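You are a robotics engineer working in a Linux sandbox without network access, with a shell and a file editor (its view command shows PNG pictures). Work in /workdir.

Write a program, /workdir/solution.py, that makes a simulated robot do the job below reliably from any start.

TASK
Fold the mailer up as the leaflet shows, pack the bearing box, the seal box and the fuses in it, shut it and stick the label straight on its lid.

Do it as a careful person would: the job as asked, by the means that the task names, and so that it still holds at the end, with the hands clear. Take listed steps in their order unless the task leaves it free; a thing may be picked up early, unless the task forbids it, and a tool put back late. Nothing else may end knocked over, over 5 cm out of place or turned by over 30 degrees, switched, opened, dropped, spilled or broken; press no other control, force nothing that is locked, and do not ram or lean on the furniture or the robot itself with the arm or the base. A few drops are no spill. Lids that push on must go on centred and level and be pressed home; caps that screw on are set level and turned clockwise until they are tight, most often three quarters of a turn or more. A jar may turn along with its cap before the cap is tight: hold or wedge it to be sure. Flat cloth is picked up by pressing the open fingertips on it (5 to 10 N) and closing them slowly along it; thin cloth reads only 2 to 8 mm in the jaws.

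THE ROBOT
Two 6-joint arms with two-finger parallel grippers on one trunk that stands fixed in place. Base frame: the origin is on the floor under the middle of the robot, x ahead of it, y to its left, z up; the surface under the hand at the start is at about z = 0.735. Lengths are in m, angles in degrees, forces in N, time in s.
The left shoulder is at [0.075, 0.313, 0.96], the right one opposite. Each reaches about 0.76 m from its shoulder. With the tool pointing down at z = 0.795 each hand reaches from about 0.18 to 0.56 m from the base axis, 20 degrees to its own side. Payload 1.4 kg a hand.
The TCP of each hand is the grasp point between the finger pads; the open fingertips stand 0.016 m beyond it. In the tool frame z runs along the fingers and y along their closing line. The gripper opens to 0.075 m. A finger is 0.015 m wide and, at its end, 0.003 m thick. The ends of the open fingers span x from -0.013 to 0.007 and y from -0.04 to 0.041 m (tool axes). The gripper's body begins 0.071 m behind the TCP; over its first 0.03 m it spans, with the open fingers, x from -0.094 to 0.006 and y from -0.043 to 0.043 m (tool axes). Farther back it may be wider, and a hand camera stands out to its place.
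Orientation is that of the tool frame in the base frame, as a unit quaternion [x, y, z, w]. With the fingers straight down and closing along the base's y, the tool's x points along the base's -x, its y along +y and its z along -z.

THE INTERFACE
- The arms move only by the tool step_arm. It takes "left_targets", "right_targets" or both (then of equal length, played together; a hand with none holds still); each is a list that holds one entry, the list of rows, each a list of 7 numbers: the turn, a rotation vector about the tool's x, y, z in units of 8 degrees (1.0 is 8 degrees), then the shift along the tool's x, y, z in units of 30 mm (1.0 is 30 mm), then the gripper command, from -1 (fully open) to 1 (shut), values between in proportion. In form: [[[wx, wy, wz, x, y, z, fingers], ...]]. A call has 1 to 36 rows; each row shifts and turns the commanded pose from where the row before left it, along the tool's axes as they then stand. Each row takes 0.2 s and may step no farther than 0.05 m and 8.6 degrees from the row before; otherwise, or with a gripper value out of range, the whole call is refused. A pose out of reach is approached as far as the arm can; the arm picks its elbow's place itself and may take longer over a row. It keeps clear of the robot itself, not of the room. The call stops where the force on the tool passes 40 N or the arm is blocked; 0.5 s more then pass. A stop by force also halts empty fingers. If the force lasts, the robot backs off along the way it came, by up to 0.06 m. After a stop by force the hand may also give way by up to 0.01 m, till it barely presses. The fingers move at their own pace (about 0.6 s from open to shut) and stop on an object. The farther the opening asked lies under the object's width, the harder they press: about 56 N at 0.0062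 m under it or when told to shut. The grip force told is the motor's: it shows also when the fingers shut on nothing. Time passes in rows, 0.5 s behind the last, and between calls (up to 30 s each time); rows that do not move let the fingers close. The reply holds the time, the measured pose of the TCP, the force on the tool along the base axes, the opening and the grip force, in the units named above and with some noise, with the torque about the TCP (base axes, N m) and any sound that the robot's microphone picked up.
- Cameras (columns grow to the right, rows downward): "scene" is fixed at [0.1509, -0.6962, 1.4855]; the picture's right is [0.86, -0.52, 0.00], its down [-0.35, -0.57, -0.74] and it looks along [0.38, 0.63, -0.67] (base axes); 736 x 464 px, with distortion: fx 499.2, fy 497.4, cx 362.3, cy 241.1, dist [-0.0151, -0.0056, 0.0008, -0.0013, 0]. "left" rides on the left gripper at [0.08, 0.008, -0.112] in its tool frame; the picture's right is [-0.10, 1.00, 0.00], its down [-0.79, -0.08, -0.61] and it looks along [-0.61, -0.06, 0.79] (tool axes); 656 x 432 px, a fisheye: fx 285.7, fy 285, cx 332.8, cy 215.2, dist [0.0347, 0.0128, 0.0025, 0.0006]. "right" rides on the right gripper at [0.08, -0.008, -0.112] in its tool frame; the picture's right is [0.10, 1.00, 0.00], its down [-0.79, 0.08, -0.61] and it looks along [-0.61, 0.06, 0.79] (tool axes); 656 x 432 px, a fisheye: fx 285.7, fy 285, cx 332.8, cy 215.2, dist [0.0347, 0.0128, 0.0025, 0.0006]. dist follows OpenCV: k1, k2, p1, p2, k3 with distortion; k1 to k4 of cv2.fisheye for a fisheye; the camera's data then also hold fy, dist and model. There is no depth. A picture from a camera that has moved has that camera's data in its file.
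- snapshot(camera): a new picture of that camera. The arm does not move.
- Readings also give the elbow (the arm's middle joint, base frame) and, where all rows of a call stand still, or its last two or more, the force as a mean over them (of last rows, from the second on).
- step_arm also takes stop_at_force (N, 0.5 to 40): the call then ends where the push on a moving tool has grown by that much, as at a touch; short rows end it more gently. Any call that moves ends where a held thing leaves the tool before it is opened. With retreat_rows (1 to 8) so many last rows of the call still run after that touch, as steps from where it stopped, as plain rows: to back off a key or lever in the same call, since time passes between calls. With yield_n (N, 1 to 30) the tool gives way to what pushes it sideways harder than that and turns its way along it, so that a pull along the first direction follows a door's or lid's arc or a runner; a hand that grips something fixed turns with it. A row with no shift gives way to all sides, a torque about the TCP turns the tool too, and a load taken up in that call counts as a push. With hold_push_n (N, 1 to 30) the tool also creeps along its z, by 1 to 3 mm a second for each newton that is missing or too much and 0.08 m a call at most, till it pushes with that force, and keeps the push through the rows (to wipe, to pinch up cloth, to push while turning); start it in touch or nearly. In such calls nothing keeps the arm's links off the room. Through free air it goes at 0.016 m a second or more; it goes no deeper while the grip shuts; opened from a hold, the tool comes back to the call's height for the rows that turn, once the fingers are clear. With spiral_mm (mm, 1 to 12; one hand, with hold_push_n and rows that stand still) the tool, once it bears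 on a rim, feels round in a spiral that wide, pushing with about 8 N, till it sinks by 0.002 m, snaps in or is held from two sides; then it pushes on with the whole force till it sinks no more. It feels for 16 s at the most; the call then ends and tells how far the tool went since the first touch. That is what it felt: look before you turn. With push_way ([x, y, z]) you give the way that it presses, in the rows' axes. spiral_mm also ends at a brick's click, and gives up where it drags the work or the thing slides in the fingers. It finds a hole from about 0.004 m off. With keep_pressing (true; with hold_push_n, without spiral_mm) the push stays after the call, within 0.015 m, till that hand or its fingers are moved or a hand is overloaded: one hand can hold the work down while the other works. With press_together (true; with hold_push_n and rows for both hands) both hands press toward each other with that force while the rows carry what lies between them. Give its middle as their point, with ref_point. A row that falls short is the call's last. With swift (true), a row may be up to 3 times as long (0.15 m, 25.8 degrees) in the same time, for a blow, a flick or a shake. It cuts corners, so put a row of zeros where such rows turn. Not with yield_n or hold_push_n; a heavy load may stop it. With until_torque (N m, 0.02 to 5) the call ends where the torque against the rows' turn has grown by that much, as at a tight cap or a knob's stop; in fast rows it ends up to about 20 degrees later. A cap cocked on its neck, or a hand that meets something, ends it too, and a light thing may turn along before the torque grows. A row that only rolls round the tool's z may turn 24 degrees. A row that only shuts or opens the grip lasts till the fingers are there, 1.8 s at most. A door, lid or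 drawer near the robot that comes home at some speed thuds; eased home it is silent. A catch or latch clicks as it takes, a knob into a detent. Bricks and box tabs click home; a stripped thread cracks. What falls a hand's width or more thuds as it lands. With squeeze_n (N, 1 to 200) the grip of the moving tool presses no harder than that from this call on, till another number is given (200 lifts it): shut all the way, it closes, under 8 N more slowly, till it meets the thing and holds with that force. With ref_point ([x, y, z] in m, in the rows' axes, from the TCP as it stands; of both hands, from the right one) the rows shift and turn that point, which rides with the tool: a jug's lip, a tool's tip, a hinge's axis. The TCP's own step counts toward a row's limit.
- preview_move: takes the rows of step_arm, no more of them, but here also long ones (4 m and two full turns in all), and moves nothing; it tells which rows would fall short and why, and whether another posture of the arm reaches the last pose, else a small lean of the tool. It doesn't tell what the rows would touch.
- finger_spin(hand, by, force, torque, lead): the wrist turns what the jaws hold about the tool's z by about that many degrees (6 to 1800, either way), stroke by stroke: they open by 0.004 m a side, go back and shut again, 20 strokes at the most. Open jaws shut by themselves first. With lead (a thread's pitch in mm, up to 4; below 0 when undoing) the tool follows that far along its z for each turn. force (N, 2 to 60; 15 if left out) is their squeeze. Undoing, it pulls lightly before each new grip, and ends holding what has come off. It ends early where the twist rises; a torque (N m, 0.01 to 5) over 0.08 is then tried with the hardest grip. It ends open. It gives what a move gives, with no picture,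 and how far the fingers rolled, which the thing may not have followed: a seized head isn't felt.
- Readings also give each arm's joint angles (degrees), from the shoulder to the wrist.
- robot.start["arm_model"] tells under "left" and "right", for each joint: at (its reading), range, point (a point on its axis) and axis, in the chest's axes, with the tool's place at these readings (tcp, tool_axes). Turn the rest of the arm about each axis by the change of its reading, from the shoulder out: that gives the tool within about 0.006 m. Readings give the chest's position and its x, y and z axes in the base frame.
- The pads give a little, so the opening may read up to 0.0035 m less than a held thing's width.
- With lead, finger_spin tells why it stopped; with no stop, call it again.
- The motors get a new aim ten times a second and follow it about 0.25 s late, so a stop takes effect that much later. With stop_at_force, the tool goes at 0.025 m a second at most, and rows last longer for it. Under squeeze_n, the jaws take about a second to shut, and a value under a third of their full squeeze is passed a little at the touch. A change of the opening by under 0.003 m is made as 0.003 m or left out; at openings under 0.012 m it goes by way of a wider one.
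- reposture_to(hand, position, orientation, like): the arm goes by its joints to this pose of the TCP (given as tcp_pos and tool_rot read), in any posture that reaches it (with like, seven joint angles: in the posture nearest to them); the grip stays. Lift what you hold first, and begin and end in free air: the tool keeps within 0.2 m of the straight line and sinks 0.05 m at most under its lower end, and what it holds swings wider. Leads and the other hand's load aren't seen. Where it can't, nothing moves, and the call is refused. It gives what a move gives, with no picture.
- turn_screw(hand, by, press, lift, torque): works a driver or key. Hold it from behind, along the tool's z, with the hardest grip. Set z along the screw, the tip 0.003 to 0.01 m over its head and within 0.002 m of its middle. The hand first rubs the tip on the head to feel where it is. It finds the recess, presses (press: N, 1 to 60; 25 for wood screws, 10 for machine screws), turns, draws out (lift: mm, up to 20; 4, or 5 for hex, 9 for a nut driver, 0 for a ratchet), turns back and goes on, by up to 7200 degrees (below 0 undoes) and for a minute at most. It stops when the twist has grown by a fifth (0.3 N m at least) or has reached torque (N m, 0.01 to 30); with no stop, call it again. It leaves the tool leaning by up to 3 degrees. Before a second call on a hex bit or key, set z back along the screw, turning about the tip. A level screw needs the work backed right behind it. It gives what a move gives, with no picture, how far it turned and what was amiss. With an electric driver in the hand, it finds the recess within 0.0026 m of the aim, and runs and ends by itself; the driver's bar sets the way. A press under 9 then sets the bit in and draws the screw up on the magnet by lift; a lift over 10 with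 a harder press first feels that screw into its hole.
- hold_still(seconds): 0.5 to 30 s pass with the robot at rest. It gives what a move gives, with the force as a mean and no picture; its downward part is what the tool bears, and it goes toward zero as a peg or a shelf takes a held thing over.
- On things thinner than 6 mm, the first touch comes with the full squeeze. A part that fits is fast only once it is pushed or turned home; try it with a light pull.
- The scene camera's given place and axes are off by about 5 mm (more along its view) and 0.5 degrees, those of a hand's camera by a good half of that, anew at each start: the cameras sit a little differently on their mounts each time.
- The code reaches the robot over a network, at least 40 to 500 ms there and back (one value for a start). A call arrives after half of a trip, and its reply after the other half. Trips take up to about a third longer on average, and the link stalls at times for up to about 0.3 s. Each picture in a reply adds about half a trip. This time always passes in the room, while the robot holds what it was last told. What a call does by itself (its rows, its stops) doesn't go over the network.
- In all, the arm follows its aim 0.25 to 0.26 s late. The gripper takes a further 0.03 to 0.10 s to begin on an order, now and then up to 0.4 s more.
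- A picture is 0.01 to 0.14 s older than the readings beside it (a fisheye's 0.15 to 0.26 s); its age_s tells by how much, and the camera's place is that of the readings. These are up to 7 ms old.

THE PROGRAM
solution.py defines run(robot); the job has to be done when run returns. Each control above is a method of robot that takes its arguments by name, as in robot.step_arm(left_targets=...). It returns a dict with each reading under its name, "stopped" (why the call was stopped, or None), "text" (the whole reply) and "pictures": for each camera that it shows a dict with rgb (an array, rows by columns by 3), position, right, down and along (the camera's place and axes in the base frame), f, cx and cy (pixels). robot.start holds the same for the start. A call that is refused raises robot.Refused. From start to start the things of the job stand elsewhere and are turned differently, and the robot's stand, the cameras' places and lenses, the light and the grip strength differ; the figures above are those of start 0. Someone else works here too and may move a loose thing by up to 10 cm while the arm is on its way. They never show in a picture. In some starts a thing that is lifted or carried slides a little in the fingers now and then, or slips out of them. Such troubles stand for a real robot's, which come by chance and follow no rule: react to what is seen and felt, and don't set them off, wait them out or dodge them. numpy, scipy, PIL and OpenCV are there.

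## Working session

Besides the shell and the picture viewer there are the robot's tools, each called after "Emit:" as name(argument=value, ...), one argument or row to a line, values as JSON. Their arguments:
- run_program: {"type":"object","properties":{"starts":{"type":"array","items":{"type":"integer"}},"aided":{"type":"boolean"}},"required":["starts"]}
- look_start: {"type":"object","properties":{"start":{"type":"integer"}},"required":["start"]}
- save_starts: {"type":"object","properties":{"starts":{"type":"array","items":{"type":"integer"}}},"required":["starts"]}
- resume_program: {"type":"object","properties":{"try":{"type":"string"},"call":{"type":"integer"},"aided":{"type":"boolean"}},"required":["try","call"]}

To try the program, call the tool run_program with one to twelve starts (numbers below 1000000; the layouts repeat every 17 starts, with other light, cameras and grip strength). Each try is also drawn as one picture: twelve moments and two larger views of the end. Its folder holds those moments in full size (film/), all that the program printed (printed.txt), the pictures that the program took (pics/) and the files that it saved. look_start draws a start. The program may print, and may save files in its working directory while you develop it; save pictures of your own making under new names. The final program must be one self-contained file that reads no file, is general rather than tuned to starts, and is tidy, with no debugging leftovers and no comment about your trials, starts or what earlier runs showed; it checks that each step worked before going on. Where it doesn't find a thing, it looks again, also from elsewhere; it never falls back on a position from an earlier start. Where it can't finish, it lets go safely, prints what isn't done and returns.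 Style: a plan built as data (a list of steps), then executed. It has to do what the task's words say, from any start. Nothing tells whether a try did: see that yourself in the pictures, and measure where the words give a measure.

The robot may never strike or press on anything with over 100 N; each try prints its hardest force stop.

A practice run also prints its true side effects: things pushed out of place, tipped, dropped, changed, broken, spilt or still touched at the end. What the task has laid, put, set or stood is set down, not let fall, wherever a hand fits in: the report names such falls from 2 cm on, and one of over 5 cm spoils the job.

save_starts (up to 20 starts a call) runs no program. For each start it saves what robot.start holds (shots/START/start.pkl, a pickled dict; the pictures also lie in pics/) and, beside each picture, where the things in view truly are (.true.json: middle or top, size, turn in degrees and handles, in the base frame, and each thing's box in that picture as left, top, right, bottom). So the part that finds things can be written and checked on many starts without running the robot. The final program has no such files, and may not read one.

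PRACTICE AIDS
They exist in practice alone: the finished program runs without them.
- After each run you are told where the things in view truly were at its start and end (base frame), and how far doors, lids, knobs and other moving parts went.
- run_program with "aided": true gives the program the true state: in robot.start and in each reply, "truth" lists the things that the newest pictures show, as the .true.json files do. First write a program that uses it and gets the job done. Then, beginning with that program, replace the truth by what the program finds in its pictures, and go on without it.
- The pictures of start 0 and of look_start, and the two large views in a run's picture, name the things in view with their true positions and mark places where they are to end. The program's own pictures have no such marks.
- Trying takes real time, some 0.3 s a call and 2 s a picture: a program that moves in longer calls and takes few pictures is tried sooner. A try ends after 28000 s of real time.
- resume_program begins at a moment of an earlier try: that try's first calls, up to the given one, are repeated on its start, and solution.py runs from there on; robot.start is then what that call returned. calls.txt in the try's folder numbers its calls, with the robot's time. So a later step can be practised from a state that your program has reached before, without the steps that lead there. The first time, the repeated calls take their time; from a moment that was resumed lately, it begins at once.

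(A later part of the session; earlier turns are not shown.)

```bash
cd /workdir; cat src/e_motion.py src/f_bench.py
```

```text
# ---------------------------------------------------------------- moving the hands

NO_FORCE = np.zeros(3)


class Trouble(Exception):
    """A step did not go as it should."""


class Aim(namedtuple("Aim", "pose opening force pad", defaults=(NO_FORCE, 0))):
    """Where a hand is to be and how it is to push. The pad that pushes lies on side -1 or 1 of the tool's y."""

    @property
    def point(self):
        return carry(self.pose, [0, self.pad * self.opening / 2, 0])

    def moved(self, by):
        return self._replace(pose=shift(*by) @ self.pose)

    def drawn_back(self, by):
        return self._replace(pose=self.pose @ shift(0, 0, -by))

    def opened(self, opening):
        return self._replace(opening=opening)

    def pushing(self, force):
        return self._replace(force=np.array(force, float))

    def toward(self, goal, t):
        return Aim(between(self.pose, goal.pose, t), *(a + t * (b - a) for a, b in zip(self[1:], goal[1:])))


def aim_in(frame, R, point, opening, force=NO_FORCE, pad=0):
    return Aim(frame @ pose(R, point) @ shift(0, -pad * opening / 2, 0), opening, frame[:3, :3] @ force, pad)


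class Hands:
    """Moves the fingertips to true places. The joints are soft, so a push is made by aiming beyond the place."""

    def __init__(self, robot):
        self.robot = robot
        self.reply = robot.start
        self.arms = {hand: Arm(robot.start, hand) for hand in HANDS}
        self.command, self.angles, self.led, self.aims = {}, {}, {}, {}
        self.heading = {hand: np.zeros(6) for hand in HANDS}
        self.adrift, self.clicks = set(HANDS), 0
        for hand in HANDS:
            self.take_readings(hand)

    def read_pose(self, hand):
        R = Rotation.from_quat(self.reply[hand + "_tool_rot"]).as_matrix()
        return pose(R, 1000 * np.array(self.reply[hand + "_tcp_pos"])) @ TIP

    def read_angles(self, hand):
        return self.arms[hand].read_angles(self.read_pose(hand), np.radians(self.reply[hand + "_joint angles"])[JOINTS])

    def opening(self, hand):
        return 1000 * self.reply[hand + "_grip_width"]

    def take_readings(self, hand):
        self.command[hand], self.angles[hand] = self.read_pose(hand), self.read_angles(hand)
        opening = self.aims[hand].opening if hand in self.aims else self.opening(hand)
        self.aims[hand] = Aim(self.arms[hand].true_pose(self.angles[hand]), opening)

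    def torque(self, hand):
        q = self.read_angles(hand)
        return JOINT_STIFFNESS * (self.arms[hand].read_angles(self.command[hand], q) - q - JOINT_LAG * self.heading[hand])

    def link_angles(self, hand):
        return self.read_angles(hand) - self.give(hand, self.torque(hand))

    def state(self, hand):
        """Where the hand truly is and how it pushes."""
        q, aim, weight = self.link_angles(hand), self.aims[hand], 1 / (JOINT_STIFFNESS * JOINT_LAG)
        force = np.linalg.lstsq(self.levers(hand, q, aim) * weight[:, None], self.torque(hand) * weight, rcond=None)[0]
        return Aim(self.arms[hand].true_pose(q), self.opening(hand), force, aim.pad)

    def levers(self, hand, q, aim):
        T, joint_axes, points = self.arms[hand].chain(q)
        return cross(joint_axes, aim._replace(pose=T).point - points)

    def give(self, hand, torque):
        """How far the links stay behind their motors."""
        return LOAD_FLEX * torque + JOINT_BACKLASH * np.clip(self.heading[hand] + torque / 400, -1, 1)

    def lead(self, hand, q, aim):
        """The pose to command for this aim. A push is eased where the arm would count as blocked or as meeting the body."""
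        arm, torque = self.arms[hand], self.levers(hand, q, aim) @ aim.force
        for share in 0.96 ** np.arange(40):
            self.led[hand] = (q + JOINT_LAG * self.heading[hand] + share * torque / JOINT_STIFFNESS
                              + self.give(hand, share * torque))
            command = arm.chain(self.led[hand])[0]
            distance, angle = apart(command, arm.chain(q)[0])
            if not aim.force.any() or (distance < min(24 + 4.9 * share * np.linalg.norm(aim.force), 135) and angle < 24
                                       and body_gap(arm, self.led[hand], aim.opening) > 5):
                break
        return command

    def row(self, hand, q, aim):
        self.heading[hand] = np.clip(self.heading[hand] + (q - self.angles[hand]) / np.radians(0.1), -1, 1)
        command = self.lead(hand, q, aim)
        step = TIP @ inverse(self.command[hand]) @ command @ inverse(TIP)
        turn, slide = np.degrees(rotvec(step[:3, :3])), step[:3, 3]
        share = 1 / max(1, np.linalg.norm(turn) / 8.4, np.linalg.norm(slide) / 48)
        self.command[hand] = self.command[hand] @ inverse(TIP) @ nudge(share * np.r_[np.radians(turn), slide]) @ TIP
        self.angles[hand], self.aims[hand] = q, aim
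        return np.r_[share * turn / 8, share * slide / 30, np.clip(1 - 2 * aim.opening / FULL_OPENING, -1, 1)].tolist()

    def send(self, tracks, **options):
        """Makes one call, and gives how many of its rows were run."""
        rows, beliefs = [], [(dict(self.command), dict(self.angles), dict(self.aims))]
        for entries in zip(*tracks.values()):
            rows.append([self.row(hand, *entry) for hand, entry in zip(tracks, entries)])
            beliefs.append((dict(self.command), dict(self.angles), dict(self.aims)))
        try:
            self.reply = self.robot.step_arm(**{hand + "_targets": [list(own)] for hand, own in zip(tracks, zip(*rows))}, **options)
        except self.robot.Refused as refusal:
            self.command, self.angles, self.aims = beliefs[0]
            raise Trouble(str(refusal)) from None
        self.clicks += self.reply["text"].count("click")
        cut = re.search(r"(?:stopped in|out of reach.*?) row (\d+)", self.reply["text"])
        if cut:
            self.command, self.angles, self.aims = beliefs[int(cut[1])]
            self.adrift.update(HANDS)
        return int(cut[1]) if cut else len(rows)

    def play(self, tracks, **options):
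        """Runs lists of (joint angles, aim), one entry for each row. It goes on after a harmless stop."""
        total, done = max(map(len, tracks.values())), 0
        while done < total:
            rows = range(done, min(done + 36, total))
            done += self.send({hand: [track[min(i, len(track) - 1)] for i in rows] for hand, track in tracks.items()}, **options)
            if stopped := self.reply["stopped"]:
                harmless = all(self.is_harmless(hand, stopped) for hand in tracks)
                total, tracks = max(total, done + 1), {hand: [(self.angles[hand], self.aims[hand])] for hand in HANDS} | tracks
                self.adrift.update(HANDS)
                for hand in sorted(HANDS, key=lambda hand: self.aims[hand].force[2]) if harmless else ():
                    self.anchor(hand)
                for hand in self.adrift:
                    self.take_readings(hand)
                if not harmless:
                    raise Trouble(stopped)
            elif "out of reach" in self.reply["text"]:
                raise Trouble("a place was out of reach")

    def is_harmless(self, hand, stop):
        """Card may slip off the pads, and a hand that has kept up with its aim has not run into anything."""
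        aim = self.aims[hand]
        if "force" in stop:
            return not aim.force.any() and apart(self.arms[hand].true_pose(self.read_angles(hand)), aim.pose)[0] < 15
        return "left the tool" in stop and not len(self.arms[hand].load)

    def anchor(self, hand):
        """After a stop the commanded pose is known only roughly. Naming it outright makes it exact again."""
        tcp = self.command[hand] @ inverse(TIP)
        with suppress(self.robot.Refused):
            self.reply = self.robot.reposture_to(hand=hand, position=(tcp[:3, 3] / 1000).tolist(), like=self.reply[hand + "_joint angles"],
                                                 orientation=Rotation.from_matrix(tcp[:3, :3]).as_quat().tolist())
            self.adrift = set(HANDS) if self.reply["stopped"] else self.adrift - {hand}

    def move(self, pace=10, squeeze=None, **ways):
        """Leads each hand straight through its aims, by about pace mm a row; two hands keep in step."""
        tracks = {hand: [(self.angles[hand], self.aims[hand])] for hand in ways}
        for leg in range(max(map(len, ways.values()))):
            ends = {hand: (tracks[hand][-1][1], way[min(leg, len(way) - 1)]) for hand, way in ways.items()}
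            count = int(np.ceil(max(max(*np.divide(apart(a.pose, b.pose), (pace, min(pace, 6))), 0.5,
                                        np.linalg.norm(a.force - b.force) / 4, abs(a.opening - b.opening) / (1.5 * pace))
                                    for a, b in ends.values())))
            for hand, (begin, end) in ends.items():
                for i in range(1, count + 1):
                    aim = begin.toward(end, i / count)
                    q, miss = self.arms[hand].angles_for(aim.pose, tracks[hand][-1][0])
                    if miss > 8:
                        raise Trouble(f"the {hand} hand cannot reach its aim")
                    tracks[hand].append((q, aim))
        self.play({hand: track[1:] for hand, track in tracks.items()}, **({"squeeze_n": squeeze} if squeeze else {}))

    def swing(self, hand, postures, goal):
        """Leads a hand by its joints through free air. The jaws move only at the end."""
        arm, track = self.arms[hand], []
        for a, b in zip([self.angles[hand], *postures], postures):
            distance, angle = apart(arm.chain(a)[0], arm.chain(b)[0])
            count = int(np.ceil(max(distance / 36, angle / 7, np.degrees(np.abs(b - a).max()) / 7, 0.5)))
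            shares = np.cumsum([0.5] + [1] * (count - 1) + [0.4, 0.1, 0])
            track += [a + (b - a) * share / shares[-1] for share in shares]
        on_the_way = goal.opened(self.aims[hand].opening)
        self.play({hand: [(q, on_the_way) for q in track[:-4]] + [(q, goal) for q in track[-4:]]})
        if hand in self.adrift:
            self.anchor(hand)

    def wait(self, seconds):
        self.reply = self.robot.hold_still(seconds=seconds)


# ---------------------------------------------------------------- the bench

TABLE = 735.0
TABLE_MIDDLE = shift(400, -50, TABLE)
ROBOT_SOLIDS = {"table": block(shift(600, 0, TABLE - 50), 1200, 3000, 50),
                "platform": block(shift(0, 0, 800), 296, 820, 52),
                "column": block(shift(-60, 0, 850), 200, 260, 900)}
# Where things may be till they are found.
UNSEEN_SOLIDS = {"low things": block(shift(600, 0, TABLE), 1200, 3000, 85),
                 "tall things": block(shift(760, 0, TABLE), 400, 3000, 400)}


def tool(hand, yaw=0, out=0, back=0):
    """Fingers down and turned inward by yaw; the hand then leans out to its own side and back to the robot."""
    return rot_y(-back) @ rot_x(-SIDE[hand] * out) @ rot_z(-SIDE[hand] * yaw) @ DOWN


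class Bench:
    """The hands and what is known of the things before them."""

    def __init__(self, robot):
        self.robot = robot
        self.hands = Hands(robot)
        self.scene_errors = np.zeros(6)
        self.chance = np.random.default_rng(0)
        self.mailer = Mailer(TABLE_MIDDLE)
        self.pieces = {}
        self.unseen = dict(UNSEEN_SOLIDS)
        self.table_edge = self.label_lean = None
        self.pictures, self.sightings = [], []
        self.fixed, self.locked, self.attempt = set(), set(), 0

    def solids(self, *but):
        solids = {**ROBOT_SOLIDS, **self.unseen}
        for thing in (self.mailer, *self.pieces.values()):
            solids.update(thing.solids())
        return {name: solid for name, solid in solids.items() if name not in but}

    def expect(self, folds):
        self.mailer = self.mailer.folded(folds).doubting([name for name in folds if name not in self.fixed and "wall top" not in name], 4)

    def balls(self, hand):
        return arm_balls(self.hands.arms[hand], self.hands.angles[hand], self.hands.aims[hand].opening)

    def posture(self, hand, T, margin=2.5):
        return self.hands.arms[hand].angles_for(T, READY_POSTURE * [-SIDE[hand], 1, 1, 1, 1, 1], margin)

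    def ease(self, hand, aim, obstacles):
        """How freely a hand takes up an aim: the least of its gaps in mm and of the leeway of its joints in degrees."""
        arm, (q, miss) = self.hands.arms[hand], self.posture(hand, aim.pose)
        gaps = obstacles.arm_gaps(arm, q, aim.opening) + 7 * np.isin([*obstacles.names, "body"], ["table", "board", "base"])
        return min(gaps.min(), arm.leeway(q) - 2) - miss

    def go(self, hand, aim):
        """Takes a hand through free air to this aim."""
        hands = self.hands
        if max(*apart(aim.pose, hands.aims[hand].pose), abs(aim.opening - hands.aims[hand].opening)) < 0.5:
            return
        end, miss = self.posture(hand, aim.pose)
        opening = max(aim.opening, hands.aims[hand].opening)
        route = miss < 8 and find_route(hands.arms[hand], hands.angles[hand], end, opening,
                                        Obstacles(self.solids()), self.balls(OTHER[hand]))
        if not route:
            raise Trouble(f"the {hand} hand finds no way to its aim")
        hands.swing(hand, route, aim)

    def lead(self, hand, *aims, pace=5, squeeze=None):
        self.hands.move(pace, squeeze, **{hand: list(aims)})

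    def glance(self, *cameras):
        """Makes sure that the mailer is still in its place."""
        mailer = self.mailer
        fit = fit_thing(take_pictures(self, *cameras), replace(mailer, doubts=np.r_[1, 3, 3, mailer.doubts[3:] / 2]), 8)
        if fit.count < 0.55 * (fit.expected - 20):
            raise Trouble("the mailer has moved")
        self.mailer = replace(fit.thing, doubts=mailer.doubts)

    def aim(self, R, point, opening=0, force=NO_FORCE, pad=0):
        return aim_in(self.mailer.frame, R, point, opening, force, pad)
```

```bash
cd /workdir; sed -n 250,305p src/i_card.py; cat src/k_plan.py
```

```text
        drags = [3 * step / (np.linalg.norm(step) + 0.2) - 6 * UP for step in np.diff(points, axis=0)]
        return [at(frames[0]), at(frames[0], force=-6 * UP), *(at(frame, force=drag) for frame, drag in zip(frames, [drags[0], *drags]))]

    for hand, spot in spots.items():
        arrive(bench, hand, touch_at(hand, bench.mailer.frame, spot).moved(25 * UP))
    frames = [bench.mailer.frame, *free_way(bench, goal)]
    hands.move(5, **{hand: way(hand, frames) for hand in HANDS})
    for _ in range(2):
        hands.move(5, **{hand: [aim.pushing([*hands.state(hand).force[:2].clip(-6, 6), -6])] * 2 for hand, aim in hands.aims.items()})
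    bench.mailer = bench.mailer.placed(goal)
    hands.move(5, **{hand: [aim.pushing(-6 * UP), aim.pushing(NO_FORCE), aim.pushing(NO_FORCE).moved(30 * UP)]
                     for hand, aim in hands.aims.items()})


def pull_mailer(bench, goal):
    """Takes the mailer by its front wall and slides it to a place."""
    grips = [grip_on(hand, "front wall", [-56.5, 40, 39], yaw=90, out=35) for hand in HANDS]
    obstacles = Obstacles(bench.solids(*PANELS))
    grip = max(grips, key=lambda grip: min(bench.ease(grip.hand, grip.on(bench.mailer.placed(frame)), obstacles)
                                           for frame in (bench.mailer.frame, goal)))
    take_hold(bench, grip, 30)
    bench.lead(grip.hand, *[grip.on(bench.mailer.placed(frame)) for frame in (*free_way(bench, goal), goal)], pace=8)
    bench.mailer = bench.mailer.placed(goal)
    let_go(bench, grip.hand)


def make_room(bench, action, wanted):
    for _ in range(0 if 20 < bench.mailer.folds["lid"] < 80 else 4):
        goal = better_place(bench, action, wanted)
        if goal is None or np.less(apart(goal, bench.mailer.frame), (8, 4)).all():
            return
        (pull_mailer if bench.mailer.folds["front wall"] > 60 > bench.mailer.folds["lid"] else slide_mailer)(bench, goal)
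        inspect(bench)


# ---------------------------------------------------------------- folding

def pinch_up(bench, hand, crease, along, width, lean, press, squeeze):
    """Lifts a panel off the table: one fingertip stands in its crease, the other clamps its edge, and the hand tips over."""
    hinge, upright = Hinge(bench, crease, along), tool(hand, **lean)
    pad, wide = -np.sign(upright[:, 1] @ hinge.outward), min(width + 15, 72)
    span = width * cosd(bench.mailer.folds[crease])

    def at(angle, gap, opening, force, inward=2, up=0, share=1):
        R, slant = rot(hinge.axis * np.radians(angle - 3.5)) @ upright, min(angle / 3, 18)
        aim = bench.aim(R, hinge.point - inward * hinge.outward + (CARD / 2 + tip_drop(R) + up) * UP, gap,
                        force * (hinge.outward * sind(slant) - UP * cosd(slant)), pad)
        return aim._replace(opening=opening, pad=share * pad * gap / opening)

    def clamped(angle, share):
        return at(angle, span + 2, span - 11, share * press)

    hold_down(bench, OTHER[hand], [32, -SIDE[hand] * 86, CARD], 13, out=38)
    arrive(bench, hand, at(0, wide, wide, 0, 8, 35))
    bench.lead(hand, *[at(0, wide, wide, 0, 8, up) for up in (6, 3, 0, -3)], at(0, wide, wide, 10, 8, share=0.5), pace=6)
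    bench.lead(hand, *[at(0, span + 8, span - 5, 10, 8, share=0.5)] * 3, pace=10, squeeze=4)


# ---------------------------------------------------------------- the plan

@dataclass
class Step:
    """An action, the folds that it must leave as (least, most) degrees, any further check, and the folds that it fixes for good."""
    name: str
    action: partial
    folds: dict = field(default_factory=dict)
    check: partial = None
    fixes: dict = field(default_factory=dict)
    tries: int = 4
    rehearsal: partial = None
    place: tuple = (370, -65)
    mishaps: list = ()

    def is_done(self, bench):
        return (all(low <= bench.mailer.folds[name] <= high for name, (low, high) in self.folds.items())
                and (self.check is None or self.check(bench)))


BoxStep = partial(Step, place=(400, -50))
ANY, LIFTED, SQUARE = (-90, 180), (11, 110), (68, 110)
PLAN = [
    Step("lift the front wall", partial(pinch_up, hand="right", crease="front wall", along=-55, width=58.2,
                                        lean={"yaw": 90}, press=22, squeeze=14), {"front wall": LIFTED}, tries=6),
    Step("fold the front wall up", sweep_front_wall, {"front wall": (85, 110), "left front ear": ANY, "right front ear": ANY}),
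    Step("lift the right back ear", partial(pinch_up, hand="right", crease="right back ear", along=82, width=52.75,
                                            lean={"back": 8}, press=17, squeeze=7), {"right back ear": LIFTED}, tries=6),
    Step("fold the right back ear in", fold_right_back_ear, {"right back ear": SQUARE}),
    Step("fold the back wall up and its left ear in", fold_back_wall, {"back wall": (31, 110), "left back ear": SQUARE}),
    *(Step(f"fold the {side} front ear in", partial(fold_front_ear, hand=side), {side + " front ear": SQUARE}) for side in HANDS),
    *(Step(f"crease the {side} side", partial(crease_side, hand=side), {side + " outer wall": LIFTED}) for side in HANDS[::-1]),
    *(BoxStep(f"lock the {side} side wall", partial(lock_side, hand=side), {side + " outer wall": (78, 110)},
              partial(is_locked, side=side), {**side_wall(side), "front wall": 89}, tries=8,
              mishaps=[side_wall(side, 50, 35, 70), side_wall(side, 15, 0, 0)]) for side in HANDS),
    *(BoxStep("pack the " + name, partial(pack, name=name), check=partial(is_packed, name=name), tries=6,
           rehearsal=partial(reach_berth, name=name)) for name in ITEMS),
    *(BoxStep(f"fold the {side} lid wing", partial(fold_wing, hand=side), {side + " lid wing": (85, 125)},
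              fixes={side + " lid wing": 95}) for side in HANDS[::-1]),
    BoxStep("fold the tuck flap", fold_tuck_flap, {"tuck flap": (42, 110)}),
    BoxStep("tuck the lid in", tuck_lid_in, {"lid": (70, 110)}, fixes={"tuck flap": 90, "back wall": 91}),
    BoxStep("press the lid home", press_lid, {"lid": (87, 110)}),
    BoxStep("lay the label on the lid", stick_label, check=is_labelled, rehearsal=lay_label),
    BoxStep("press the label on", smooth_label, {"lid": (87, 110)}, is_labelled),
]


def back_off(bench):
    """Takes all push off the hands, opens them and draws them back."""
    hands = bench.hands
    for hand in HANDS:
        with suppress(Trouble):
            now = hands.state(hand).pushing(NO_FORCE)
            hands.arms[hand].load = NO_BALLS
            if Obstacles(bench.solids()).gaps(hand_balls(now.pose, now.opening)).min() < 25:
                opened = now.opened(min(now.opening + 16, FULL_OPENING)).moved(3 * UP)
                bench.lead(hand, now.moved(3 * UP), opened, opened, opened.drawn_back(40).moved(10 * UP))


def carry_out(bench, step):
    for bench.attempt in range(step.tries):
        try:
            make_room(bench, step.rehearsal or step.action, step.place)
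            step.action(bench)
        except Trouble as trouble:
            print(f"{step.name}: {trouble}")
            back_off(bench)
        inspect(bench, step.folds, step.mishaps)
        if step.is_done(bench):
            bench.mailer = bench.mailer.folded(step.fixes).doubting(step.fixes, 0.3)
            bench.fixed.update(step.fixes)
            return
    raise Trouble(f"it did not work in {step.tries} tries")


def run(robot):
    bench, left = Bench(robot), list(PLAN)
    try:
        calibrate(bench)
        survey(bench)
        feel_table(bench)
        while left:
            carry_out(bench, left[0])
            del left[0]
    except Trouble as trouble:
        back_off(bench)
        print(f"Stopped, because {trouble}. Not done: {'; '.join(step.name for step in left)}.")
```

```bash
cd /workdir; ./lgs 082_start2 1 | cut -c1-220 | head -50; echo; ./lgs 082_start16 1 | cut -c1-220 | head -40
```

```text
[112] l-81,128,5 d2,7,1 F2,0,-8 w0.0 r103,-51,4 d-4,-3,1 F3,3,-6 w0.0 M-26,14,22
[113] l-80,126,5 d3,5,1 F2,-2,-8 w0.0 r108,-48,5 d0,0,1 F3,3,-6 w0.0 M-23,14,23
[114] l-78,125,5 d5,4,2 F3,-4,-8 w0.0 r113,-45,5 d6,3,1 F2,3,-5 w0.0 M-18,14,24
[115] l1,126,33 d1,1,-0 F0,-1,-2 w0.0 r85,-113,33 d0,2,-1 F0,0,1 w0.0 M4,2,-5
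[125] l72,120,5 d1,0,2 F-2,0,-7 w0.0 r6,-126,4 d-1,1,0 F2,-1,-4 w0.0 M-3,-2,4
[126] l71,120,5 d0,0,2 F-2,0,-7 w0.0 r6,-126,4 d0,0,0 F3,-1,-6 w0.0 M-3,-2,4
[127] l72,119,5 d1,0,2 F-2,-1,-6 w0.0 r6,-126,4 d0,0,0 F3,-1,-6 w0.0 M-3,-2,4
[128] l86,116,32 d1,1,-1 F0,0,-0 w0.0 r0,-123,36 d0,2,2 F0,0,0 w0.0
[135] l11,42,4 d-1,2,1 F0,-1,-17 w0.0
[138] r-112,-45,13 d-1,0,0 F1,0,-4 w40.3
[139] r-107,-47,23 d-5,-2,0 F5,1,-2 w40.3 l10,40,4 d-2,1,0 F-1,0,-13 w0.0 fw=28
[140] r-101,-48,31 d-13,-3,-2 F4,1,1 w40.3 l11,40,4 d-1,1,1 F-1,0,-14 w0.0 fw=37
[141] r-39,-42,52 d33,3,9 F1,0,-0 w39.9 l14,41,4 d2,1,0 F-1,0,-13 w0.0 M8,-2,5
[142] r-27,-44,50 d28,1,4 F0,0,1 w39.9 l14,41,4 d2,1,0 F-1,0,-13 w0.0 M8,-2,5
[143] r-15,-45,44 d22,0,2 F0,0,1 w39.9 l14,41,4 d2,1,0 F-1,0,-14 w0.0 M8,-2,5
[144] r-5,-46,36 d16,-1,-0 F0,0,1 w39.9 l14,41,4 d2,1,0 F-1,0,-14 w0.0 M8,-2,5
[145] r1,-54,19 d16,-9,-12 F0,-1,1 w39.9 l14,41,4 d2,1,0 F-1,0,-14 w0.0 M8,-2,5
[147] r-72,-44,84 d-1,1,1 F0,0,-0 w39.9 l15,41,4 d3,2,-0 F0,0,-16 w0.0 M8,-2,5
[148] l13,39,45 d1,0,1 F0,0,-1 w0.0 M8,-2,5 fw=18
[158] l84,113,4 d0,2,1 F-1,-3,-7 w0.0 r-24,-121,4 d-5,2,0 F-2,0,-4 w0.0 M-10,3,-4
[159] l84,111,4 d0,0,1 F-1,-4,-7 w0.0 r-26,-120,4 d-7,2,0 F-2,0,-4 w0.0 M-11,3,-4
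[160] l83,111,4 d0,0,1 F0,-5,-7 w0.0 r-27,-121,4 d-7,1,0 F-1,-1,-4 w0.0 M-11,3,-4
[161] l85,117,33 d0,2,-1 F0,-1,-1 w0.0 r-1,-125,34 d-1,0,1 F0,0,1 w0.0
[168] l10,41,4 d-2,1,0 F0,0,-16 w0.0
[171] r-112,-44,14 d-1,1,1 F1,0,-3 w39.9
[172] r-106,-48,24 d-3,-3,1 F5,1,-2 w40.3 l12,40,4 d-1,1,1 F-1,0,-13 w0.0 fw=28
[173] r-101,-47,32 d-12,-2,-2 F4,0,2 w40.3 l12,40,4 d0,1,0 F-1,0,-14 w0.0 fw=37
[174] r-34,-42,55 d37,3,12 F1,0,-1 w39.9 l15,40,4 d3,1,0 F-2,0,-13 w0.0 M9,-2,5
[175] r-29,-44,51 d26,1,5 F0,-1,2 w39.9 l16,41,4 d3,1,0 F-1,0,-13 w0.0 M9,-2,5
[176] r-15,-46,44 d21,-1,2 F0,0,1 w39.9 l15,40,4 d3,1,0 F-1,0,-13 w0.0 M9,-2,5
[177] r-7,-46,36 d15,-1,-0 F0,-1,1 w39.9 l15,41,4 d3,1,0 F-1,0,-14 w0.0 M9,-2,5
[178] r-1,-54,19 d14,-9,-11 F0,-1,1 w39.9 l15,41,4 d3,1,0 F-1,0,-14 w0.0 M9,-2,5
[180] r-74,-43,85 d-2,2,2 F0,0,-0 w39.9 l16,41,4 d4,2,0 F0,0,-15 w0.0 M9,-2,5
[181] l14,41,43 d2,2,-1 F0,-1,-2 w0.0 M9,-2,5 fw=17
[191] l87,111,4 d0,3,1 F1,-3,-6 w0.0 r-24,-121,4 d-5,3,0 F-2,0,-4 w0.0 M-9,3,-5
[192] l87,110,4 d0,2,1 F1,-4,-8 w0.0 r-25,-121,4 d-6,2,0 F-2,-1,-5 w0.0 M-9,2,-5
[193] l89,108,5 d1,-1,1 F1,-5,-7 w0.0 r-25,-122,4 d-6,2,-0 F-1,-1,-5 w0.0 M-8,2,-5
[194] l85,117,32 d0,2,-2 F0,-1,-1 w0.0 r-1,-124,35 d-1,1,1 F0,0,1 w0.0
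[201] l10,42,4 d-2,2,0 F0,-1,-16 w0.0
[204] r-112,-44,14 d-1,1,1 F1,0,-2 w39.9

[109] l13,41,4 d1,1,1 F0,0,-19 w0.0
[112] r-111,-46,11 d1,-1,-2 F-1,-1,5 w40.1
[113] r-105,-47,22 d-2,-2,-1 F4,0,4 w40.5 l13,41,5 d1,2,1 F-2,0,-20 w0.0 fw=30
[114] r-96,-47,33 d-8,-2,-1 F5,0,2 w40.5 l13,41,4 d1,2,1 F-2,0,-20 w0.0 fw=44
[115] r-76,-46,44 d-5,-1,1 F6,0,-0 w40.5 l14,40,5 d2,1,1 F-3,0,-19 w0.0 fw=67
[116] r-47,-44,46 d8,1,0 F4,-1,1 w40.5 l14,41,4 d2,1,1 F-3,0,-20 w0.0 fw=101
[117] r-36,-44,42 d1,1,1 F3,0,-2 w40.5 l14,40,5 d2,1,1 F-2,0,-19 w0.0 fw=116
[118] r-26,-43,35 d-4,2,-1 F3,0,-4 w40.5 l15,40,5 d2,1,1 F-1,0,-20 w0.0 fw=134
[119] r-37,-51,21 d-22,-6,-10 F4,-1,-8 w40.5 l15,40,4 d3,1,1 F-1,0,-20 w0.0 fw=138
[120] r-36,-52,21 d-22,-7,-10 F5,-1,-10 w40.5 l15,40,5 d3,1,1 F-1,0,-19 w0.0 fw=138
[121] r-36,-52,21 d-22,-7,-10 F5,-1,-12 w40.5 l14,40,4 d2,1,1 F-1,0,-20 w0.0 fw=138
[122] r-36,-52,20 d-21,-7,-10 F6,-1,-13 w40.5 l15,40,5 d3,1,1 F-2,0,-19 w0.0 fw=139
[123] r-36,-52,20 d-22,-7,-10 F6,-1,-15 w40.8 l15,40,5 d3,1,1 F-2,0,-20 w0.0 fw=139
[124] r-36,-52,20 d-21,-7,-11 F6,-1,-16 w40.8 l15,40,5 d3,1,1 F-2,0,-20 w0.0 fw=140
[125] r-36,-52,19 d-21,-7,-11 F7,-2,-17 w40.8 l15,40,5 d2,1,1 F-2,-1,-20 w0.0 fw=141
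[126] r-35,-52,19 d-21,-7,-12 F7,-2,-20 w40.8 l15,40,5 d2,1,1 F-2,-1,-20 w0.0 fw=142
[128] r-72,-44,83 d0,1,0 F0,0,1 w40.1 l15,41,5 d3,1,1 F0,0,-20 w0.0 fw=85
[129] l12,40,41 d-1,0,-3 F0,0,-0 w0.0
[136] l13,43,4 d1,3,0 F0,0,-20 w0.0
[139] r-75,-46,40 d0,-1,-2 F-1,-1,2 w40.1
[140] r-65,-45,43 d7,0,-0 F-1,-1,4 w40.1 l12,41,4 d0,1,1 F0,0,-20 w0.0
[141] r-45,-44,46 d10,1,1 F1,-1,1 w40.1 l12,41,5 d0,2,1 F-1,0,-20 w0.0 fw=107
[142] r-32,-44,41 d4,1,-1 F2,-1,0 w40.1 l12,41,4 d0,2,1 F-1,0,-20 w0.0 fw=124
[143] r-25,-44,35 d-3,1,-0 F2,0,-3 w40.1 l12,41,4 d0,2,1 F-1,0,-20 w0.0 fw=136
[144] r-27,-46,27 d-12,-1,-3 F4,-1,-8 w40.5 l12,41,4 d0,1,1 F-1,0,-20 w0.0 fw=142
[145] r-29,-47,26 d-14,-2,-5 F5,-1,-11 w40.5 l12,41,4 d0,1,1 F-1,0,-20 w0.0 fw=143
[146] r-32,-49,23 d-18,-4,-7 F5,-1,-12 w40.5 l12,41,4 d0,1,1 F-1,0,-20 w0.0 fw=142
[147] r-37,-52,20 d-22,-7,-10 F6,-1,-13 w40.5 l12,41,4 d0,1,1 F-1,0,-20 w0.0 fw=142
[148] r-36,-52,20 d-22,-7,-11 F6,-1,-15 w40.8 l12,41,4 d0,2,1 F-2,0,-20 w0.0 fw=142
[149] r-36,-52,20 d-22,-7,-11 F6,-1,-16 w40.8 l12,41,4 d0,2,1 F-2,0,-19 w0.0 fw=143
[150] r-36,-52,19 d-22,-7,-11 F7,-1,-18 w40.8 l12,41,4 d0,1,1 F-2,0,-19 w0.0 fw=143
[151] r-36,-52,19 d-22,-7,-12 F7,-1,-20 w40.8 l12,41,4 d0,1,1 F-2,0,-20 w0.0 fw=144
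[153] r-73,-47,82 d-1,-2,-1 F0,0,0 w40.1 l13,41,5 d1,2,1 F0,0,-20 w0.0
[154] l11,40,42 d-1,0,-2 F0,0,-0 w0.0
[161] l14,42,4 d2,2,1 F0,0,-20 w0.0
[164] r-75,-48,40 d-1,-3,-3 F0,-1,2 w40.1
[165] r-63,-43,43 d8,2,-0 F-1,-1,3 w40.1 l13,41,5 d1,1,1 F0,0,-19 w0.0
[166] r-43,-44,46 d11,1,-0 F1,-1,2 w40.1 l13,41,4 d1,1,1 F-1,0,-19 w0.0 fw=109
[167] r-32,-44,40 d4,1,-1 F2,-1,-0 w40.1 l13,41,4 d1,1,1 F-1,0,-19 w0.0 fw=125
[168] r-25,-44,34 d-4,1,-1 F2,0,-2 w40.1 l13,41,4 d1,1,1 F-1,0,-20 w0.0 fw=138
```

```bash
cd /workdir; sed -n 305,360p src/i_card.py; cat dev/harness.py; cat lgs
```

```text
    bench.lead(hand, *[at(0, span + 8, span - 5, 10, 8, share=0.5)] * 3, pace=10, squeeze=4)
    bench.lead(hand, at(0, span + 8, span - 5, press, 8, share=0.7), pace=10)
    bench.lead(hand, *[at(0, span + 2, span - 11, press, share=0.7)] * 2, pace=10,
               squeeze=squeeze * (1, 1.25, 1.5, 0.85)[bench.attempt % 4])
    bench.lead(hand, *[clamped(angle, np.interp(angle, [25, 60], [1, 0.6])) for angle in [*arc(0, 44), 44, 44]], pace=7)
    bench.lead(hand, clamped(33, 0.6), clamped(22, 0.3), *[at(22, span + 8, span + 8, 0, 3)] * 2, at(13, 70, 70, 0, 6, 45), pace=6)
    bench.expect({crease: 18})
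    lift_off(bench, OTHER[hand])


def sweep_front_wall(bench):
    """Puts a pad behind the lifted edge and folds the wall far over, since it springs back."""
    hand, hinge, width = "right", Hinge(bench, "front wall", -45), 58.2

    def at(angle, push, radius=width):
        R = tool(hand, 90, np.interp(angle, [30, 90], [15, 30]), np.interp(angle, [40, 100], [12, 0]))
        pad, depth = np.sign(R[:, 1] @ hinge.outward), np.interp(angle, [20, 50, 115, 150], [8, 17, 17, 9])
        slope = np.degrees(np.arctan2(pad * R[:, 1] @ hinge.outward, -pad * R[2, 1]))
        inward = (push + 1.5) * np.tan(np.radians(max(0, slope - angle - 30))) if push else 0
        aim = hinge.aim(R, angle, radius, CARD / 2, 40, push, inward, pad)
        return aim.moved(tip_drop(R) * UP - depth * hinge.frame(max(angle, slope))[:3, 0])

    hold_down(bench, "left", [12, 40, CARD], 20, out=25, back=-5)
    rest = bench.mailer.folds["front wall"]
    angle, push = (rest + 3, 5) if rest < 45 else (rest - 12, 1)
    arrive(bench, hand, at(angle, 0, width + 8).moved(25 * UP))
    bench.lead(hand, at(angle, 0, width + 8), at(angle, 0, width + 1))
    for goal in (35, 55, 75, 95, 120, 140):
        if goal >= angle:
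            braced(bench, hand, [at(a, push) for a in (angle, *arc(angle, goal, 5))])
            angle, push = goal, np.clip(bench.hands.state(hand).force @ hinge.frame(goal)[:3, 2], 3, 14)
    for push in range(11, 26, 2):
        braced(bench, hand, [at(150, 0).pushing(push * hinge.frame(163)[:3, 2])] * 2, share=0.3)
        if (bench.hands.state(hand).point - at(150, 0).point) @ hinge.frame(150)[:3, 2] > 0:
            break
    bench.hands.wait(5)
    braced(bench, hand, [at(140, 4), at(120, 2), at(100, 0), at(80, 0), at(75, 0).moved(40 * UP)], 8)
    bench.expect({"front wall": 89, "left front ear": -20, "right front ear": -20})
    lift_off(bench, "left")


def push_ear_round(bench, hand, ear, back):
    """Pushes an ear over with the shut fingers."""
    hinge, begin, top, rest = Hinge(bench, ear, 83 if "back" in ear else -83), bench.mailer.folds[ear], 156, 82

    def at(angle, share, radius=38):
        R = tool(hand, out=np.interp(angle, [30, 130], [35, 15]), back=back)
        aim = hinge.aim(R, angle, radius, CARD, push=1.7 * np.clip(share, 0, 1))
        return aim.moved(max(0, TABLE + CARD + tip_drop(R) - aim.pose[2, 3]) * UP)

    arrive(bench, hand, at(begin - 15, 0, 64).drawn_back(25))
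    bench.lead(hand, at(begin - 15, 0, 64), at(begin - 15, 0), *[at(a, (a - begin) / 25) for a in (begin, *arc(begin, top, 11), top)])
    bench.lead(hand, *[at(a, (a - rest) / (top - rest)) for a in arc(top, rest - 22, 14)], at(rest - 22, 0).drawn_back(40), pace=7)
    bench.expect({ear: rest})




# ======== dev harness (never part of the final file)
import pickle, time, traceback, builtins, base64
np.set_printoptions(precision=1,suppress=True,linewidth=200)
LOG=open('log.txt','w'); REC=dict(states={},pics=[],looks=[],calls=[])
def print(*a): builtins.print(*[re.sub('^[a-z ]+: ','!',x).replace('click, click','CLICKS') if isinstance(x,str) else x for x in a if not re.match('[a-z ]+: (stopped|a place was)',str(x))],file=LOG); LOG.flush()
def brief(l):
    for a,b in (('; the commanded.*',''),(' hand out of reach, approached as far as the arm can.*?\\(',' OOR('),("the arm would meet the robot's ",''),('stopped in row ','STOP r'),('the force on the tool passed its limit at ',''),(' \\(the readings are.*',''),('the arm was | hand| \\(hand on something outside\\)',''),('short by ','')): l=re.sub(a,b,l)
    return l[:70]
def short(n): return ''.join(w[0] for w in n.split())
def iv(v): return ','.join('%.0f'%(x+0.001) for x in v).replace('-0,','0,')
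class Spy:
    def __init__(s,robot): s.robot=robot; s.start=robot.start; s.Refused=robot.Refused; s.calls=0; s.th={}; s.seen={}; s.note(robot.start); s.time=0
    def note(s,r):
        for t in r.get('truth',[]): s.th[t['name']]=t; s.seen[t['name']]=s.calls
        REC['calls'].append((s.calls,r.get('truth',[])))
    def fresh(s,n=0): return {k:t for k,t in s.th.items() if s.seen[k]>=s.calls-n}
    def __getattr__(s,name):
        def call(**kw):
            s.calls+=1
            try: r=getattr(s.robot,name)(**kw); s.note(r)
            except s.Refused as e: print(f' >>[{s.calls}] REFUSED',name,str(e)[:80]); raise
            if name!='snapshot':
                s.time=r.get('time',0)
                for l in r['text'].split('\n'):
                    if not l.startswith(('time','left_','right_','chest','left joints','right joints','left force','right force','stops so far')): print(f' >>[{s.calls}]',brief(l))
            return r
        return call
def true_frame(t,a=90): return getattr(B,'off',np.eye(4))@pose(rot_z(t['yaw']+a),1000*np.array(t['centre']))
def versus(b,n,tol=4):
    th=b.robot.fresh(n); o=''
    if 'mailer' in th:
        D=inverse(b.mailer.frame)@true_frame(th['mailer']); e=[*D[:2,3],heading(D)]
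        if max(abs(e[0]),abs(e[1]),2*abs(e[2]))>tol*0.9 or th['mailer']['tilt']>1: o+=f" M{iv(e)}"+f" t{th['mailer']['tilt']}"*(th['mailer']['tilt']>1)
    return o+''.join(f" {short(k[7:])}={t['now']:.0f}({b.mailer.folds[k[7:]]:.0f})" for k,t in th.items() if 'now' in t and k[7:] in CREASES and abs(t['now']-b.mailer.folds[k[7:]])>tol+3)
def plain(t): return type(t).__name__,{k:v for k,v in vars(t).items() if k!='panels'}
def state_of(b): return dict(errors={h:a.errors for h,a in b.hands.arms.items()},mailer=plain(b.mailer),pieces={n:plain(p) for n,p in b.pieces.items()},call=b.robot.calls,
    hands={k:getattr(b.hands,k).copy() for k in ('command','angles','heading')},aims={h:tuple(a) for h,a in b.hands.aims.items()},
    rest={k:v for k,v in vars(b).items() if k not in ('robot','hands','mailer','pieces','pictures','chance','sightings','unseen')})
def restore(b,S):
    mk=lambda p:globals()[p[0]](**p[1]); b.robot.calls=S['call']
    for h in HANDS: b.hands.arms[h].errors=S['errors'][h]; b.hands.take_readings(h)
    b.mailer=mk(S['mailer']); b.pieces={n:mk(p) for n,p in S['pieces'].items()}; vars(b).update(S['rest'],unseen={})
def wrap(name,after,owner=None):
    f=getattr(owner,name) if owner else globals()[name]
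    def g(*a,**k):
        before=state_of(B) if name in LOOKS else None
        try: r=f(*a,**k)
        except Trouble as e: r=e
        if before: REC['looks'].append(dict(before,name=name,args=[x for x in a[1:] if isinstance(x,(str,dict,list))],end=B.robot.calls,truth=B.robot.fresh(B.robot.calls-before['call']-1)))
        after(r,*a,**k)
        if isinstance(r,Trouble): raise r
        return r
    setattr(owner,name,g) if owner else globals().update({name:g})
LOOKS=('inspect','glance','find_item','see_closely','is_labelled')
def said(tag,n):
    def after(r,*a,**k):
        o=versus(B,n)
        if tag=='glance' and 'PEEK' in globals(): develop(B,shoot(B,PEEK))
        if o or isinstance(r,Trouble): print(f'  {tag}[{B.robot.calls}]{o}')
    return after
def piece_vs(p):
    t=B.robot.th.get(p.name)
    if not t: return ' ?'
    D=inverse(p.frame)@true_frame(t,0); e=[*D[:2,3],D[2,3]-p.size[2]/2,(heading(D)+45)%90-45]
    return f' {short(p.name)}:{iv(e)}'+f" t{t['tilt']}"*(t['tilt']>3) if max(map(abs,e))>2.5 or t['tilt']>3 else ''
def saw(r,*a,**k):
    o=' FAIL' if isinstance(r,Trouble) else piece_vs(r)
    if o: print(f'  saw[{B.robot.calls}]{o}')
def played(r,H,tracks,**k):
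    M=inverse(B.mailer.frame); o=f'    [{B.robot.calls}]'
    for h in tracks:
        n=H.state(h); o+=f" {h[0]}{iv(carry(M,n.point))} d{iv(M[:3,:3]@(n.point-H.aims[h].point))} F{iv(M[:3,:3]@n.force)} w{n.opening:.1f}"+f" R{(R:=np.linalg.norm(H.reply[h+'_ft_force'])):.0f}"*int(R>24)
    th=B.robot.fresh(); f=[x.name for x in traceback.extract_stack() if x.name not in ('g','played','move','lead','swing','braced')][-1]
    print(o,f+versus(B,0))
def hook():
    wrap('inspect',said('insp',2)); wrap('glance',said('glance',0),Bench); wrap('find_item',saw); wrap('see_closely',saw); wrap('play',played,Hands)
    wrap('develop',lambda p,b,shot:REC['pics'].append(dict(call=b.robot.calls,name=shot.name,camera=p.camera,angles=shot.angles,mount=shot.mount,balls=np.float32(np.vstack([arm_balls(b.hands.arms[h],b.hands.link_angles(h),b.hands.opening(h)) for h in HANDS])))))
def where(b,n):
    t=b.robot.th.get(n); m=b.robot.th.get('mailer')
    if not t or not m: return ''
    D=inverse(true_frame(m))@true_frame(t); return f" {short(n)}@{iv([*D[:3,3],(heading(D)+90)%180-90])} t{t['tilt']}"
def run(robot):
    global B; B=b=Bench(Spy(robot)); hook(); k=first=globals().get('FIRST',0)
    try:
        if 'STATE' in globals(): restore(b,pickle.loads(base64.b64decode(STATE)))
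        else:
            calibrate(b); o=versus(b,99,1); tm=b.robot.th.get('mailer'); tm=tm and on_table(true_frame(tm))
            if tm is not None: b.off=b.mailer.frame@inverse(tm)
            survey(b); z=[a.errors[17] for a in b.hands.arms.values()]; feel_table(b); o+=' dz'+iv(np.subtract([a.errors[17] for a in b.hands.arms.values()],z)); print(f'# survey[{b.robot.calls}]{o} edge {b.table_edge:.0f}'+''.join(piece_vs(p) for n,p in b.pieces.items() if n in (*ITEMS,'label')))
        for k,step in list(enumerate(PLAN))[first:globals().get('LAST',99)+1]:
            REC['states'][k]=state_of(b); print(f'-{k}')
            carry_out(b,step); th=b.robot.th
            print(f"#{k}[{b.robot.calls}] @{iv([*b.mailer.frame[:2,3],heading(b.mailer.frame)])}",*[f"{short(n)}={th.get('mailer '+n,{}).get('now',-99):.0f}" for n in step.folds],''.join(where(b,n) for n in (*ITEMS,'label') if n in step.name))
        k='all'
    except Trouble as e: print('# STOPPED',e)
    except Exception: print('# CRASH',traceback.format_exc()[-700:])
    REC['states']['end']=state_of(b); pickle.dump(REC,open('rec.pkl','wb')); builtins.print('reached',k,'cpu %.0f'%time.process_time())
#!/bin/bash
# lgs run step [first last]: contact calls of a step, tersely
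/workdir/lg $1 $2 | grep -v ' go\|pull_mailer\|^glance\|^insp.\{0,8\}$\|^$' | sed "s/ \(${DROP:-[lr][fb]e}\)=[-0-9]*([-0-9]*)//g; s/([-0-9]*)//g; s/ [a-z]*_[a-z_]*//; s/^ *//" | sed -n "${3:-1},${4:-40}p" | cut -c1-${W:-150}
```

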